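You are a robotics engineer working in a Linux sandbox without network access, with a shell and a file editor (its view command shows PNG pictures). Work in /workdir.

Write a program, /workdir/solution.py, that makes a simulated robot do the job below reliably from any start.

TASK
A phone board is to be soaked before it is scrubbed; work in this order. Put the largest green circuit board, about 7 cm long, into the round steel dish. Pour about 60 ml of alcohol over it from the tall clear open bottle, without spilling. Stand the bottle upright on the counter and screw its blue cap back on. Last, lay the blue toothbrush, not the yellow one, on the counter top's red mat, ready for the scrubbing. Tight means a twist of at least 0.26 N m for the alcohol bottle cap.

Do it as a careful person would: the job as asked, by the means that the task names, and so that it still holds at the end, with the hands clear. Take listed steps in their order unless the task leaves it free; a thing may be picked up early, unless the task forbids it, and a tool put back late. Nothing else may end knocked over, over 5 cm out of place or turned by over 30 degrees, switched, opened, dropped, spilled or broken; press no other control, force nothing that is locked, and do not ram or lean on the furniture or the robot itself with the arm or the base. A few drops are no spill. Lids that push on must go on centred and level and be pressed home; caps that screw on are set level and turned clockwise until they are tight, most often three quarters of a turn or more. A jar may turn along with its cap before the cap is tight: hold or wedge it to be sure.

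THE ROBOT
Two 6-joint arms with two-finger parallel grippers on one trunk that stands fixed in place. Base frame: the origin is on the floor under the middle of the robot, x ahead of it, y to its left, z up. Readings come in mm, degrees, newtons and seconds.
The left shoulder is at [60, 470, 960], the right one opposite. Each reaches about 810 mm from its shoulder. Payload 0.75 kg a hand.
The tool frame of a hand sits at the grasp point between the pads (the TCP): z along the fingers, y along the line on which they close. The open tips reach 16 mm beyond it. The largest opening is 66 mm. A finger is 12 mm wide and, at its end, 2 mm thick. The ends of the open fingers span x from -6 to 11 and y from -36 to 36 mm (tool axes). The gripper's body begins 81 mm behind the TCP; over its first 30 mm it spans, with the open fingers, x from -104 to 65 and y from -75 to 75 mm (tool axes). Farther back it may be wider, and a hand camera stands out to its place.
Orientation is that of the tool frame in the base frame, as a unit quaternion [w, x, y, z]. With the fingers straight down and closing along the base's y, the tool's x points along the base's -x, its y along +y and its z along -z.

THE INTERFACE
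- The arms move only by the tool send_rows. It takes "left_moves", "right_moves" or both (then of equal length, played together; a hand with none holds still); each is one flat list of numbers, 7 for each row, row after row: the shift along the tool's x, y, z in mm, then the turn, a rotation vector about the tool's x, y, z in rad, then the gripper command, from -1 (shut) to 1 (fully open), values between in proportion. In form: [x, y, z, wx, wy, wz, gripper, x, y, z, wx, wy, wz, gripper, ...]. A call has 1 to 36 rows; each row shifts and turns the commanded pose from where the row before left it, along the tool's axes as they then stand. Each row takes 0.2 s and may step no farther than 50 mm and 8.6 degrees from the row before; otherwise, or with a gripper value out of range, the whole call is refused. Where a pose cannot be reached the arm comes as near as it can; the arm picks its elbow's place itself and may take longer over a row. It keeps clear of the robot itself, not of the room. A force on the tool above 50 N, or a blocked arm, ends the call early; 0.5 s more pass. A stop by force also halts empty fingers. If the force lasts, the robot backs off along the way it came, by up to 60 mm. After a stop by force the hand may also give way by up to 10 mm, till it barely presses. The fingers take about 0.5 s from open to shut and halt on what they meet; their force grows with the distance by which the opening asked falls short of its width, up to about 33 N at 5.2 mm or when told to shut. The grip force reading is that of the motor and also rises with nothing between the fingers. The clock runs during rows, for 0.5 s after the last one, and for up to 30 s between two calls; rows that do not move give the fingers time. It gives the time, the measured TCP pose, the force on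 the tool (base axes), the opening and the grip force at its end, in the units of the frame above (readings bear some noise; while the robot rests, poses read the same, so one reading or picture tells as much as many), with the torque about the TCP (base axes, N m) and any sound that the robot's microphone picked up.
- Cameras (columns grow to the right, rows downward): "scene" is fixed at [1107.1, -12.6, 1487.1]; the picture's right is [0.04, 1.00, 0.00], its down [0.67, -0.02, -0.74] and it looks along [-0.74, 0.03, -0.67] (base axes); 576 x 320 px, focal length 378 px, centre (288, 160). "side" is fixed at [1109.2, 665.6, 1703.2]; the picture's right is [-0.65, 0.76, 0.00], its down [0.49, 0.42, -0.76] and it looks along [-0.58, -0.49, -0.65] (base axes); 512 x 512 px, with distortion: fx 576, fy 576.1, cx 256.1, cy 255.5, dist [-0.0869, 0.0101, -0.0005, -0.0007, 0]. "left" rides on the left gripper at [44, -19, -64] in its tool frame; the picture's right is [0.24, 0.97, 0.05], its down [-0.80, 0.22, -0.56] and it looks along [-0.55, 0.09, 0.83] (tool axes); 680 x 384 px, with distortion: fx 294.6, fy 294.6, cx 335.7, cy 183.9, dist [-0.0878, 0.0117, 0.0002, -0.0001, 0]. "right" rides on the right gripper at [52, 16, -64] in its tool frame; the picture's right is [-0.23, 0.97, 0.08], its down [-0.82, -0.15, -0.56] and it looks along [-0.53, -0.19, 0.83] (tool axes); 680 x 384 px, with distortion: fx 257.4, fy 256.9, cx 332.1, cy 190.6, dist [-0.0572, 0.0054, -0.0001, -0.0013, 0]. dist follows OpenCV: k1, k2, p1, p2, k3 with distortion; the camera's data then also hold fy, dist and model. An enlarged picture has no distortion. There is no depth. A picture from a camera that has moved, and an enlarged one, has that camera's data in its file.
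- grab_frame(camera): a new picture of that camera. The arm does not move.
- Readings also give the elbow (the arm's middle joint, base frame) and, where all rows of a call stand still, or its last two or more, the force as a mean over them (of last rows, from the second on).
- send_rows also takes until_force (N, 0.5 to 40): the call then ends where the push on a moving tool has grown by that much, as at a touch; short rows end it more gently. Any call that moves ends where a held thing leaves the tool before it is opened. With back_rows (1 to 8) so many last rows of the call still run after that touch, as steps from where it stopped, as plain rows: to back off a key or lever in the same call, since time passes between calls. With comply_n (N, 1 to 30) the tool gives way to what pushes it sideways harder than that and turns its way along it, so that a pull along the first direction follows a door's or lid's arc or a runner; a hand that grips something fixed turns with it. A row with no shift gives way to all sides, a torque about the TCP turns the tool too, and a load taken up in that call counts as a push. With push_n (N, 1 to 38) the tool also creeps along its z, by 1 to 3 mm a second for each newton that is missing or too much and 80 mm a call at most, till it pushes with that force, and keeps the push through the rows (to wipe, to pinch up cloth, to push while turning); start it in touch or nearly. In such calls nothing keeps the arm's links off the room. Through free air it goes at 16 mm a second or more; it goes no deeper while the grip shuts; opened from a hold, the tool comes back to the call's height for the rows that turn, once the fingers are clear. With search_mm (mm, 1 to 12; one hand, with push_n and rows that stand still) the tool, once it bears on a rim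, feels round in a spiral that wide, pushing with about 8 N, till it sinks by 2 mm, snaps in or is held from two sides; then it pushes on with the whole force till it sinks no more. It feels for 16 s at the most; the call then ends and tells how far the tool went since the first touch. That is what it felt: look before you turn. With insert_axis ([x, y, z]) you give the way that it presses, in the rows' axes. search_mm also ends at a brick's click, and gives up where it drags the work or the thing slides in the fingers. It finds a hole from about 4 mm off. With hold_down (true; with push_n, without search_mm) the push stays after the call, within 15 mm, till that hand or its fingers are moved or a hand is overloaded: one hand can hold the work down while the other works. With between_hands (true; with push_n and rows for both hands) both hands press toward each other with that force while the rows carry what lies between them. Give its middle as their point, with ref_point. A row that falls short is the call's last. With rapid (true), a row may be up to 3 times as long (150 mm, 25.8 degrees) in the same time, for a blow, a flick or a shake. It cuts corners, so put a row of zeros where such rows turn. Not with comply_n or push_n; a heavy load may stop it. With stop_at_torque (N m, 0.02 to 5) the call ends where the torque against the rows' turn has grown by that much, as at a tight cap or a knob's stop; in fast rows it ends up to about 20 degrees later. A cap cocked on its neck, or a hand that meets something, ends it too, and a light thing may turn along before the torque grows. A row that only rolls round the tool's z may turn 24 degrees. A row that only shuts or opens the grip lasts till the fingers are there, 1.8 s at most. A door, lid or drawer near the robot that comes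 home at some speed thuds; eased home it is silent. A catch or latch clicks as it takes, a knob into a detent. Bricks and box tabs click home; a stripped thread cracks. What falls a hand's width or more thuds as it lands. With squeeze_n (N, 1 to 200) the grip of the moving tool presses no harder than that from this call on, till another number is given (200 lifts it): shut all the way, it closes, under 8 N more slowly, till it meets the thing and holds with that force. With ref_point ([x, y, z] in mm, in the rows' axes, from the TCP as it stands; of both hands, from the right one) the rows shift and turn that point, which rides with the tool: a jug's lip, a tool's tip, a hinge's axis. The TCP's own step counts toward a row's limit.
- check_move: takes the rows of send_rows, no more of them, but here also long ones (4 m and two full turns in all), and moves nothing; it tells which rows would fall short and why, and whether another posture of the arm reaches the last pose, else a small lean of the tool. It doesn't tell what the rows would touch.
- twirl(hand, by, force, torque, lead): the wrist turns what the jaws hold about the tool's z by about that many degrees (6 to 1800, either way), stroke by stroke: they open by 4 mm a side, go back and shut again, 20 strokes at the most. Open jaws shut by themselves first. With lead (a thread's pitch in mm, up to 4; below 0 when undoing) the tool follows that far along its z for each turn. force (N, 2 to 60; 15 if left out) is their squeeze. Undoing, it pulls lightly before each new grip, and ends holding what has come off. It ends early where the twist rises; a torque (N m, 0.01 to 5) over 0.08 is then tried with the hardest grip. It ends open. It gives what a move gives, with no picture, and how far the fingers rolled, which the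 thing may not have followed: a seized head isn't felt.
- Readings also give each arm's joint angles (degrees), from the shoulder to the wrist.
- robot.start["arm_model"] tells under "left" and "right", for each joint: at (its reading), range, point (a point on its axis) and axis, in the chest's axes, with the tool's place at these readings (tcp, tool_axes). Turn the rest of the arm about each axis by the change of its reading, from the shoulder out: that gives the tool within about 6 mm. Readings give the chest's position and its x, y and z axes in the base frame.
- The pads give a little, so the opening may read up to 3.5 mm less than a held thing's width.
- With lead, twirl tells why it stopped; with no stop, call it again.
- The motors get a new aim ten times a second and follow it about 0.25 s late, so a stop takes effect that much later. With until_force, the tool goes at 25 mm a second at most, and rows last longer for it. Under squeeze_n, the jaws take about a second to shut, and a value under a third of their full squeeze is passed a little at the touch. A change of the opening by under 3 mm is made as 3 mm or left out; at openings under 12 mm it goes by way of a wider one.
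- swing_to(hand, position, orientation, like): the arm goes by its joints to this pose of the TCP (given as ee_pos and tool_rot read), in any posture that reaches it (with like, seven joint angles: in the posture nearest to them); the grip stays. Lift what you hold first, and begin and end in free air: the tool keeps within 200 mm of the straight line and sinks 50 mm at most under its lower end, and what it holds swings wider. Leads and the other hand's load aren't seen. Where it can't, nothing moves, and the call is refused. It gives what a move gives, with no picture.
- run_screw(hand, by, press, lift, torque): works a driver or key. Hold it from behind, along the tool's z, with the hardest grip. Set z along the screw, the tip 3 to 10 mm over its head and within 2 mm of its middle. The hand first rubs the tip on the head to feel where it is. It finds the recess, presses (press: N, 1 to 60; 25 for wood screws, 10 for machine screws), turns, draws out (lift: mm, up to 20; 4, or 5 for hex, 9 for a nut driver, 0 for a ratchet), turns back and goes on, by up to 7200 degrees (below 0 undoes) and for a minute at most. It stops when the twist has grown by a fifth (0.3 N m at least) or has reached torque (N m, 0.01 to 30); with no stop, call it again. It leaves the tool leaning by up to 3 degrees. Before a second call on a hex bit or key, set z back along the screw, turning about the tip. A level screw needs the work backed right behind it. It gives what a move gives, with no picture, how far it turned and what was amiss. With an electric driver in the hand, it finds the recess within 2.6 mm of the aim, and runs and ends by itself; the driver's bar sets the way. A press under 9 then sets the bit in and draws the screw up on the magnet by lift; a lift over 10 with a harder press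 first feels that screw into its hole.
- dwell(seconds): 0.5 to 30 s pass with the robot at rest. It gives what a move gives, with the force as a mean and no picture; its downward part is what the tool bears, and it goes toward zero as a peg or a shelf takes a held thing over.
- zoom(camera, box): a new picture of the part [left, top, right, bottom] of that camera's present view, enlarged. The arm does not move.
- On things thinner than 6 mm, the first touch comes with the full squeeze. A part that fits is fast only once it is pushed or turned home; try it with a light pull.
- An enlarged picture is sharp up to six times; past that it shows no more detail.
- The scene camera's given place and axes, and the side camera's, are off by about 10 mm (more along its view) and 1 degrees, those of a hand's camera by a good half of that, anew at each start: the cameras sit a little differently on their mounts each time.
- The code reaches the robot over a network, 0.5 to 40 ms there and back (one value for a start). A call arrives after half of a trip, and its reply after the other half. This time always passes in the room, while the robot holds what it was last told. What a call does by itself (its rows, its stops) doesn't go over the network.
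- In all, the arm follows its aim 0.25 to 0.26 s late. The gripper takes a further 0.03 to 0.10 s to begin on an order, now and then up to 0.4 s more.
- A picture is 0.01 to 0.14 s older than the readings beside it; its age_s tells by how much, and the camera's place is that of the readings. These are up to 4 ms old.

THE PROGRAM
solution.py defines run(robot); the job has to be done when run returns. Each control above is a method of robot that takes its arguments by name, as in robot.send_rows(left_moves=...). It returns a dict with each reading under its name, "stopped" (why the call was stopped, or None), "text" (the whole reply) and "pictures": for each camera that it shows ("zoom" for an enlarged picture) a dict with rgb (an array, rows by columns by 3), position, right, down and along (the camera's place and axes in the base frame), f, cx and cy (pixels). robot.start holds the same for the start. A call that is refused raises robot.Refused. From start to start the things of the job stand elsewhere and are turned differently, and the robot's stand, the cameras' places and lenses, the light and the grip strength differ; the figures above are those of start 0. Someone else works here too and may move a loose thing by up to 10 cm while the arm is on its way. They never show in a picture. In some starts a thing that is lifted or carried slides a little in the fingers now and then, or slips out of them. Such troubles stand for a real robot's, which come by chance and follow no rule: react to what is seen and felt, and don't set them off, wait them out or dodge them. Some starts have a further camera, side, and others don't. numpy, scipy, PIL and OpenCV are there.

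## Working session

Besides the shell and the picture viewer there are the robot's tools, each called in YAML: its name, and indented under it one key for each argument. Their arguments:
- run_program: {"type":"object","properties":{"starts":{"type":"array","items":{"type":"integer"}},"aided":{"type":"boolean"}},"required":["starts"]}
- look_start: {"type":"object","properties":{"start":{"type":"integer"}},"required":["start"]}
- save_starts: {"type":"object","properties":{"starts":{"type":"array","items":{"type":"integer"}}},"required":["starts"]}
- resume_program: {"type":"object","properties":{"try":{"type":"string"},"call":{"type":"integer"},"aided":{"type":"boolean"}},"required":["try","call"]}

Start 0 reads:
t: 0.0
left_ee_pos: [284.4, 59.5, 1098.9]
left_tool_rot: [-0.003, 0.001, 1.0, 0.005]
left_ft_force: [-0.1, 0.9, -0.9]
left_wrist_torque: [0.0, 0.02, 0.04]
left_finger_gap: 65.9
left_finger_force: 0.1
left_joint angles: [61.3, 26.2, 0.0, 45.3, 0.0, 109.3, 61.2]
left_elbow: [148.9, 307.0, 1203.1]
right_ee_pos: [317.8, -156.2, 1035.5]
right_tool_rot: [-0.003, 0.0, 1.0, -0.005]
right_ft_force: [-0.5, 0.5, -0.1]
right_wrist_torque: [-0.03, -0.03, -0.02]
right_finger_gap: 65.9
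right_finger_force: 0.0
right_joint angles: [50.6, 9.6, 0.0, 82.4, 0.0, 88.7, 50.5]
right_elbow: [129.0, -386.0, 1245.9]
chest position: [0.1, 0.2, 960.0]
chest axes: [[1.0, -0.0003, 0.0], [0.0003, 1.0, 0.0], [0.0, 0.0, 1.0]]
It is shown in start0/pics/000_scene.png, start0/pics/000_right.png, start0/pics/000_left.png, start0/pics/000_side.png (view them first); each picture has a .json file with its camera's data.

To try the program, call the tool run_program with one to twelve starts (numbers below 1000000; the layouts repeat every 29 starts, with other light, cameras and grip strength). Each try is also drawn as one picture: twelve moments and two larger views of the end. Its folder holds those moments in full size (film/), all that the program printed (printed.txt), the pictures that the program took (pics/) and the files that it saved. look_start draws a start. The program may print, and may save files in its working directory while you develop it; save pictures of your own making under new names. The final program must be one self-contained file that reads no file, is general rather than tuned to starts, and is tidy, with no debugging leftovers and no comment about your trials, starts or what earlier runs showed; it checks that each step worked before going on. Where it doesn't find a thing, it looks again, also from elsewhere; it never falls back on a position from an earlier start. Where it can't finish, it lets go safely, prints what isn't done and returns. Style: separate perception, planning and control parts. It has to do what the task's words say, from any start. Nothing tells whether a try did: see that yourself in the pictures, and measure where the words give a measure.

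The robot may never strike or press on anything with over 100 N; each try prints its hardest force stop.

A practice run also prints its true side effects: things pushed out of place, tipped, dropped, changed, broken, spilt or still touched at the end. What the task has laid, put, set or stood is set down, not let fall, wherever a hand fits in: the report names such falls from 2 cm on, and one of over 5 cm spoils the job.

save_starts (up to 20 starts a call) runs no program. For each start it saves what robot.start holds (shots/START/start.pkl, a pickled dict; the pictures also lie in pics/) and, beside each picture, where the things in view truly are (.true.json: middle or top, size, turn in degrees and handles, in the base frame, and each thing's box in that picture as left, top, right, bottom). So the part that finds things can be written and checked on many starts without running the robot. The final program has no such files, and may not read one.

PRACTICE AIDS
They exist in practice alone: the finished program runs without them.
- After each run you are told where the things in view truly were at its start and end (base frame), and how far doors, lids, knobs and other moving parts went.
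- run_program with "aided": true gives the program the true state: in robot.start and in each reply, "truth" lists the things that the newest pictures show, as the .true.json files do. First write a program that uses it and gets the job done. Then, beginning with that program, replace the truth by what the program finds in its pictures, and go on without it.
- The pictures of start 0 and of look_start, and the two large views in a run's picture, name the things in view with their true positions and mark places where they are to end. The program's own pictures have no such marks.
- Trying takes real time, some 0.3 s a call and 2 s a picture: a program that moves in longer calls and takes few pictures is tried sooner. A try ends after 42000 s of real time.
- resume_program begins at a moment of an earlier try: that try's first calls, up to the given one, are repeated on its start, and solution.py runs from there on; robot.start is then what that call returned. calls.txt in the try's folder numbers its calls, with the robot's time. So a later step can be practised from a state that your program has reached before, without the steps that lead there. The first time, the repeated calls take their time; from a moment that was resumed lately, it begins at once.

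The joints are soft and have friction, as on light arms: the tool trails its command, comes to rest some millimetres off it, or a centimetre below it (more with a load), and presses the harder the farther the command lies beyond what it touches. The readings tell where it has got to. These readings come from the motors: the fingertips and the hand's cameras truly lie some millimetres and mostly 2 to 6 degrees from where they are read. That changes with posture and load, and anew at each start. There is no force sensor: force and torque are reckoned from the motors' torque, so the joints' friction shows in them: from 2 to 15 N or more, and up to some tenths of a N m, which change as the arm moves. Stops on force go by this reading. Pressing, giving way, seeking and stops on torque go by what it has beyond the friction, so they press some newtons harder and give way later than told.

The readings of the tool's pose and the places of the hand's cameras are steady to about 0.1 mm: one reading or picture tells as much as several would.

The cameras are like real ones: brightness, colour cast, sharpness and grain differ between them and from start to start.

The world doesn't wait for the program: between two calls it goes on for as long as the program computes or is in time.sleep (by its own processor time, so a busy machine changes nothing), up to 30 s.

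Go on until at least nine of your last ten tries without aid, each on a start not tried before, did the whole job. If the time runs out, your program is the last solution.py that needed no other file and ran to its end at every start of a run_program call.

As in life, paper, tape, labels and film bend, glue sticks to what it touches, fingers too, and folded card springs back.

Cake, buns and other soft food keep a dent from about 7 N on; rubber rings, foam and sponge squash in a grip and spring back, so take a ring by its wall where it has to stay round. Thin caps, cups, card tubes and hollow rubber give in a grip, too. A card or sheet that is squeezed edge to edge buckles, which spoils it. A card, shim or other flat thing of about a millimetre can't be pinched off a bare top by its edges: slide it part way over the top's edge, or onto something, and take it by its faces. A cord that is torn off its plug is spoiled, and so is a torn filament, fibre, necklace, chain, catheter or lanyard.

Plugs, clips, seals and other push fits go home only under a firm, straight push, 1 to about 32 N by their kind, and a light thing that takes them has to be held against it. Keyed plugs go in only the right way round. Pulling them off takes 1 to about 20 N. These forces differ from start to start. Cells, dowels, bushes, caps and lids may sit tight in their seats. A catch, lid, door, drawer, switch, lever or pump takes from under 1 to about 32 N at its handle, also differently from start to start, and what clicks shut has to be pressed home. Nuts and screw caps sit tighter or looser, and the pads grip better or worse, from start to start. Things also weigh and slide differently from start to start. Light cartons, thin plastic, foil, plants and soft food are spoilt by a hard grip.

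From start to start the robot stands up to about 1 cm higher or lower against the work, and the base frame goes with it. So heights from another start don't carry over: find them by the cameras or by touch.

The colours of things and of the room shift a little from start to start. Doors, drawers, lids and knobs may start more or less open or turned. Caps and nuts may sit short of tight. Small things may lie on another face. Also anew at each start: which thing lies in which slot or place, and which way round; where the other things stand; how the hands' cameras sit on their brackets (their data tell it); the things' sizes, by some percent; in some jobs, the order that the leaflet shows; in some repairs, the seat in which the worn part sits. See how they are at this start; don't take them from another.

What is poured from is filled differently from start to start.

```bash
cd /workdir && ls -laR . | head -50 && cat start0/pics/*.json && nproc && free -g && python3 -c "import cv2, scipy, numpy; print(cv2.__version__, scipy.__version__, numpy.__version__)"; pip list 2>/dev/null
```

```text
.:
total 16
drwxr-xr-x  4 agent agent 4096 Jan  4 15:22 .
drwxr-xr-x 22 root  root  4096 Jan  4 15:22 ..
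drwxr-xr-x  2 agent agent 4096 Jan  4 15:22 pics
drwxr-xr-x  3 agent agent 4096 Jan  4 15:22 start0

./pics:
total 8
drwxr-xr-x 2 agent agent 4096 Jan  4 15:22 .
drwxr-xr-x 4 agent agent 4096 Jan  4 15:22 ..

./start0:
total 12
drwxr-xr-x 3 agent agent 4096 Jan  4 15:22 .
drwxr-xr-x 4 agent agent 4096 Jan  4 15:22 ..
drwxr-xr-x 2 agent agent 4096 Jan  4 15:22 pics

./start0/pics:
total 1308
drwxr-xr-x 2 agent agent   4096 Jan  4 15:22 .
drwxr-xr-x 3 agent agent   4096 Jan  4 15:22 ..
-rw-r--r-- 1 agent agent    275 Jan  1  1970 000_left.json
-rw-r--r-- 1 agent agent 356771 Jan  1  1970 000_left.png
-rw-r--r-- 1 agent agent    278 Jan  1  1970 000_right.json
-rw-r--r-- 1 agent agent 320379 Jan  1  1970 000_right.png
-rw-r--r-- 1 agent agent    194 Jan  1  1970 000_scene.json
-rw-r--r-- 1 agent agent 276765 Jan  1  1970 000_scene.png
-rw-r--r-- 1 agent agent    277 Jan  1  1970 000_side.json
-rw-r--r-- 1 agent agent 349749 Jan  1  1970 000_side.png
{"position": [240.3, 39.8, 1163.8], "right": [-0.2351, 0.9712, -0.0398], "down": [0.8022, 0.2169, 0.5563], "along": [0.5489, 0.0989, -0.8301], "f": 294.6, "cx": 335.7, "cy": 183.9, "fy": 294.6, "dist": [-0.0878, 0.0117, 0.0002, -0.0001, 0], "model": "radial", "age_s": 0.042}{"position": [266.5, -139.8, 1100.7], "right": [0.2286, 0.9692, -0.0916], "down": [0.8217, -0.1416, 0.552], "along": [0.5221, -0.2015, -0.8287], "f": 257.4, "cx": 332.1, "cy": 190.6, "fy": 256.9, "dist": [-0.0572, 0.0054, -0.0001, -0.0013, 0], "model": "radial", "age_s": 0.027}{"position": [1107.1, -12.6, 1487.1], "right": [0.0366, 0.9993, 0.0], "down": [0.673, -0.0247, -0.7392], "along": [-0.7387, 0.0271, -0.6735], "f": 377.8, "cx": 288.0, "cy": 160.0, "age_s": 0.11}{"position": [1109.2, 665.6, 1703.2], "right": [-0.6494, 0.7605, 0.0], "down": [0.4924, 0.4205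, -0.7621], "along": [-0.5795, -0.4949, -0.6475], "f": 576.0, "cx": 256.1, "cy": 255.5, "fy": 576.1, "dist": [-0.0869, 0.0101, -0.0005, -0.0007, 0], "model": "radial", "age_s": 0.101}2
               total        used        free      shared  buff/cache   available
Mem:               3           0           3           0           0           3
Swap:              0           0           0
4.12.0 1.16.1 2.3.5
```

View /workdir/start0/pics/000_scene.png

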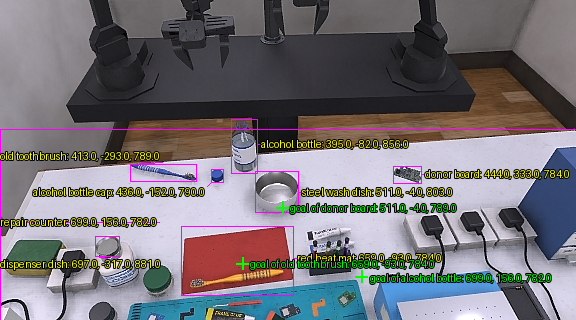

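View /workdir/start0/pics/000_side.png

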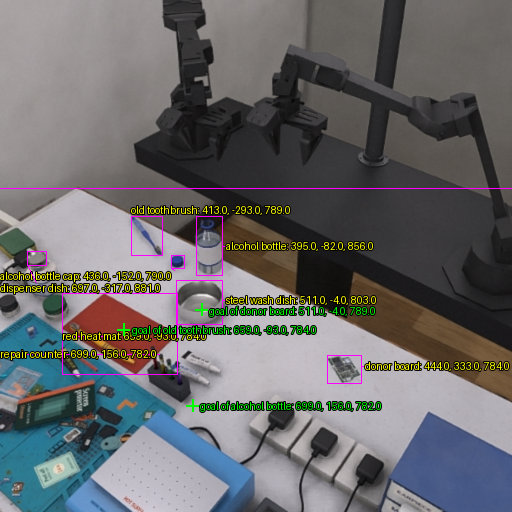

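View /workdir/start0/pics/000_left.png

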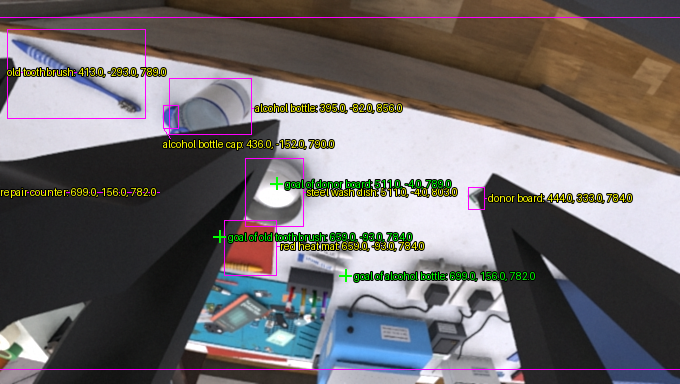

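View /workdir/start0/pics/000_right.png

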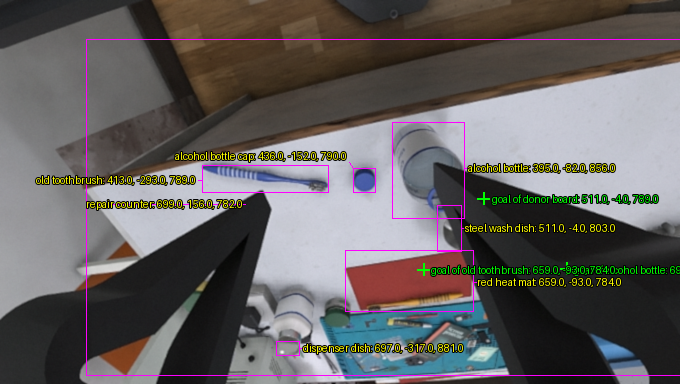

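save_starts:
  starts: [0,1,2,3,4,5,6,7,8,9,10,11,12,13,14,15,16,17,18,19]

```text
shots/0: start.pkl, pics/000_scene.true.json, pics/000_right.true.json, pics/000_left.true.json, pics/000_side.true.json
shots/1: start.pkl, pics/000_scene.true.json, pics/000_right.true.json, pics/000_left.true.json, pics/000_side.true.json
shots/2: start.pkl, pics/000_scene.true.json, pics/000_right.true.json, pics/000_left.true.json, pics/000_side.true.json
shots/3: start.pkl, pics/000_scene.true.json, pics/000_right.true.json, pics/000_left.true.json, pics/000_side.true.json
shots/4: start.pkl, pics/000_scene.true.json, pics/000_right.true.json, pics/000_left.true.json, pics/000_side.true.json
shots/5: start.pkl, pics/000_scene.true.json, pics/000_right.true.json, pics/000_left.true.json, pics/000_side.true.json
shots/6: start.pkl, pics/000_scene.true.json, pics/000_right.true.json, pics/000_left.true.json, pics/000_side.true.json
shots/7: start.pkl, pics/000_scene.true.json, pics/000_right.true.json, pics/000_left.true.json, pics/000_side.true.json
shots/8: start.pkl, pics/000_scene.true.json, pics/000_right.true.json, pics/000_left.true.json, pics/000_side.true.json
shots/9: start.pkl, pics/000_scene.true.json, pics/000_right.true.json, pics/000_left.true.json, pics/000_side.true.json
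shots/10: start.pkl, pics/000_scene.true.json, pics/000_right.true.json, pics/000_left.true.json, pics/000_side.true.json
shots/11: start.pkl, pics/000_scene.true.json, pics/000_right.true.json, pics/000_left.true.json, pics/000_side.true.json
shots/12: start.pkl, pics/000_scene.true.json, pics/000_right.true.json, pics/000_left.true.json, pics/000_side.true.json
shots/13: start.pkl, pics/000_scene.true.json, pics/000_right.true.json, pics/000_left.true.json, pics/000_side.true.json
shots/14: start.pkl, pics/000_scene.true.json, pics/000_right.true.json, pics/000_left.true.json, pics/000_side.true.json
shots/15: start.pkl, pics/000_scene.true.json, pics/000_right.true.json, pics/000_left.true.json, pics/000_side.true.json
shots/16: start.pkl, pics/000_scene.true.json, pics/000_right.true.json, pics/000_left.true.json, pics/000_side.true.json
shots/17: start.pkl, pics/000_scene.true.json, pics/000_right.true.json, pics/000_left.true.json, pics/000_side.true.json
shots/18: start.pkl, pics/000_scene.true.json, pics/000_right.true.json, pics/000_left.true.json, pics/000_side.true.json
shots/19: start.pkl, pics/000_scene.true.json, pics/000_right.true.json, pics/000_left.true.json, pics/000_side.true.json
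```

```bash
cd /workdir && ls shots/0 shots/0/pics && cat shots/0/pics/000_scene.true.json && python3 -c "
import pickle, pprint
d=pickle.load(open('shots/0/start.pkl','rb'))
for k,v in d.items():
    if k=='pictures':
        for c,p in v.items():
            print(c,{kk:(vv if kk!='rgb' else vv.shape) for kk,vv in p.items()})
    else:
        print(k, repr(v))
"
```

```text
shots/0:
pics
start.pkl

shots/0/pics:
000_left.json
000_left.png
000_left.true.json
000_right.json
000_right.png
000_right.true.json
000_scene.json
000_scene.png
000_scene.true.json
000_side.json
000_side.png
000_side.true.json
{"time_s": 0.0, "things": [{"name": "donor board", "centre": [444.0, 333.0, 784.0], "size": [68.0, 43.0, 4.0], "yaw": -119.0, "tilt": 0, "foot_top_z": [782.0, 786.0], "box": [393, 166, 421, 183]}, {"name": "steel wash dish", "centre": [511.0, -4.0, 803.0], "size": [100.0, 98.0, 42.0], "yaw": 31.0, "tilt": 0, "foot_top_z": [782.0, 825.0], "box": [255, 171, 298, 212]}, {"name": "alcohol bottle", "centre": [395.0, -82.0, 856.0], "size": [58.0, 58.0, 148.0], "yaw": 21.0, "tilt": 0, "foot_top_z": [782.0, 930.0], "box": [231, 119, 257, 173]}, {"name": "repair counter", "top": [699.0, 156.0, 782.0], "size": [1444.0, 693.0], "yaw": 94.0, "box": [0, 129, 576, 320]}, {"name": "old toothbrush", "centre": [413.0, -293.0, 789.0], "size": [184.0, 16.0, 14.0], "yaw": -108.0, "tilt": 0, "foot_top_z": [782.0, 797.0], "box": [130, 164, 196, 181]}, {"name": "red heat mat", "top": [659.0, -93.0, 784.0], "size": [200.0, 96.0], "yaw": 96.0, "box": [181, 226, 293, 295]}, {"name": "alcohol bottle cap", "centre": [436.0, -152.0, 790.0], "size": [30.0, 30.0, 16.0], "yaw": 58.0, "tilt": 0, "foot_top_z": [782.0, 798.0], "box": [211, 169, 223, 182]}, {"name": "dispenser dish", "centre": [697.0, -317.0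, 881.0], "handles": [[697.0, -317.0, 882.0]], "moves": "slides", "axis": [0.0, 0.0, -1.0], "now": -0.0, "shut_open": [0.0, 5.0], "box": [95, 236, 119, 256]}]}stopped None
text 't: 0.0\nleft_ee_pos: [284.4, 59.5, 1098.9]\nleft_tool_rot: [-0.003, 0.001, 1.0, 0.005]\nleft_ft_force: [-0.1, 0.9, -0.9]\nleft_wrist_torque: [0.0, 0.02, 0.04]\nleft_finger_gap: 65.9\nleft_finger_force: 0.1\nleft_joint angles: [61.3, 26.2, 0.0, 45.3, 0.0, 109.3, 61.2]\nleft_elbow: [148.9, 307.0, 1203.1]\nright_ee_pos: [317.8, -156.2, 1035.5]\nright_tool_rot: [-0.003, 0.0, 1.0, -0.005]\nright_ft_force: [-0.5, 0.5, -0.1]\nright_wrist_torque: [-0.03, -0.03, -0.02]\nright_finger_gap: 65.9\nright_finger_force: 0.0\nright_joint angles: [50.6, 9.6, 0.0, 82.4, 0.0, 88.7, 50.5]\nright_elbow: [129.0, -386.0, 1245.9]\nchest position: [0.1, 0.2, 960.0]\nchest axes: [[1.0, -0.0003, 0.0], [0.0003, 1.0, 0.0], [0.0, 0.0, 1.0]]'
t 0.0
left_ee_pos [284.4, 59.5, 1098.9]
left_tool_rot [-0.003, 0.001, 1.0, 0.005]
left_ft_force [-0.1, 0.9, -0.9]
left_wrist_torque [0.0, 0.02, 0.04]
left_finger_gap 65.9
left_finger_force 0.1
left_joint angles [61.3, 26.2, 0.0, 45.3, 0.0, 109.3, 61.2]
left_elbow [148.9, 307.0, 1203.1]
right_ee_pos [317.8, -156.2, 1035.5]
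right_tool_rot [-0.003, 0.0, 1.0, -0.005]
right_ft_force [-0.5, 0.5, -0.1]
right_wrist_torque [-0.03, -0.03, -0.02]
right_finger_gap 65.9
right_finger_force 0.0
right_joint angles [50.6, 9.6, 0.0, 82.4, 0.0, 88.7, 50.5]
right_elbow [129.0, -386.0, 1245.9]
chest position [0.1, 0.2, 960.0]
chest axes [[1.0, -0.0003, 0.0], [0.0003, 1.0, 0.0], [0.0, 0.0, 1.0]]
scene {'position': array([1107.1,  -12.6, 1487.1]), 'right': array([0.0366, 0.9993, 0.    ]), 'down': array([ 0.673 , -0.0247, -0.7392]), 'along': array([-0.7387,  0.0271, -0.6735]), 'f': 377.8, 'cx': 288.0, 'cy': 160.0, 'age_s': 0.11, 'rgb': (320, 576, 3)}
right {'position': array([ 266.5, -139.8, 1100.7]), 'right': array([ 0.2286,  0.9692, -0.0916]), 'down': array([ 0.8217, -0.1416,  0.552 ]), 'along': array([ 0.5221, -0.2015, -0.8287]), 'f': 257.4, 'cx': 332.1, 'cy': 190.6, 'fy': 256.9, 'dist': array([-0.0572,  0.0054, -0.0001, -0.0013,  0.    ]), 'model': 'radial', 'age_s': 0.027, 'rgb': (384, 680, 3)}
left {'position': array([ 240.3,   39.8, 1163.8]), 'right': array([-0.2351,  0.9712, -0.0398]), 'down': array([0.8022, 0.2169, 0.5563]), 'along': array([ 0.5489,  0.0989, -0.8301]), 'f': 294.6, 'cx': 335.7, 'cy': 183.9, 'fy': 294.6, 'dist': array([-0.0878,  0.0117,  0.0002, -0.0001,  0.    ]), 'model': 'radial', 'age_s': 0.042, 'rgb': (384, 680, 3)}
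side {'position': array([1109.2,  665.6, 1703.2]), 'right': array([-0.6494,  0.7605,  0.    ]), 'down': array([ 0.4924,  0.4205, -0.7621]), 'along': array([-0.5795, -0.4949, -0.6475]), 'f': 576.0, 'cx': 256.1, 'cy': 255.5, 'fy': 576.1, 'dist': array([-0.0869,  0.0101, -0.0005, -0.0007,  0.    ]), 'model': 'radial', 'age_s': 0.101, 'rgb': (512, 512, 3)}
arm_model {'left': {'at': [61.32, 26.16, 0.0, 45.29, 0.04, 109.28, 61.18], 'range': [[-175.0, 175.0], [-104.0, 70.0], [0.0, 0.0], [2.0, 178.0], [-175.0, 175.0], [-105.0, 126.0], [-175.0, 175.0]], 'point': [[60.0, 470.0, -48.0], [60.0, 470.0, 0.0], [60.0, 470.0, 0.0], [149.1, 307.1, 243.0], [240.2, 140.7, 306.6], [285.7, 57.5, 338.4], [285.0, 58.7, 233.7]], 'axis': [[0.0, 0.0, -1.0], [0.8773, 0.48, 0.0], [0.0, 0.0, 0.0], [0.8773, 0.48, 0.0], [-0.455, 0.8317, -0.3181], [0.8774, 0.4798, -0.0007], [0.0068, -0.0109, 0.9999]], 'slides': [False, False, False, False, False, False, False], 'tcp': [284.4, 59.7, 138.7], 'tool_axes': [[-1.0, 0.0017, 0.006], [0.0018, 0.9999, 0.0108], [-0.006, 0.0109, -0.9999]]}, 'right': {'at': [50.6, 9.64, 0.0, 82.38, -0.02, 88.74, 50.53], 'range': [[-175.0, 175.0], [-104.0, 70.0], [0.0, 0.0], [2.0, 178.0], [-175.0, 175.0], [-105.0, 126.0], [-175.0, 175.0]], 'point': [[60.0, -470.0, -48.1], [60.0, -470.0, 0.0], [60.0, -470.0, 0.0], [129.1, -385.8, 285.8], [256.0, -231.4, 278.7], [319.4, -154.1, 275.2], [318.6, -155.2, 170.5]], 'axis': [[0.0, 0.0, 1.0], [-0.7728, 0.6347, 0.0], [0.0, 0.0, 0.0], [-0.7728, 0.6347, 0.0], [0.6343, 0.7723, -0.0352], [-0.7728, 0.6347, -0.0003], [-0.0082, -0.0104, -0.9999]], 'slides': [False, False, False, False, False, False, False], 'tcp': [317.9, -156.2, 75.5], 'tool_axes': [[-1.0, -0.0005, 0.0074], [-0.0006, 0.9999, -0.0104], [-0.0074, -0.0104, -0.9999]]}}
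```

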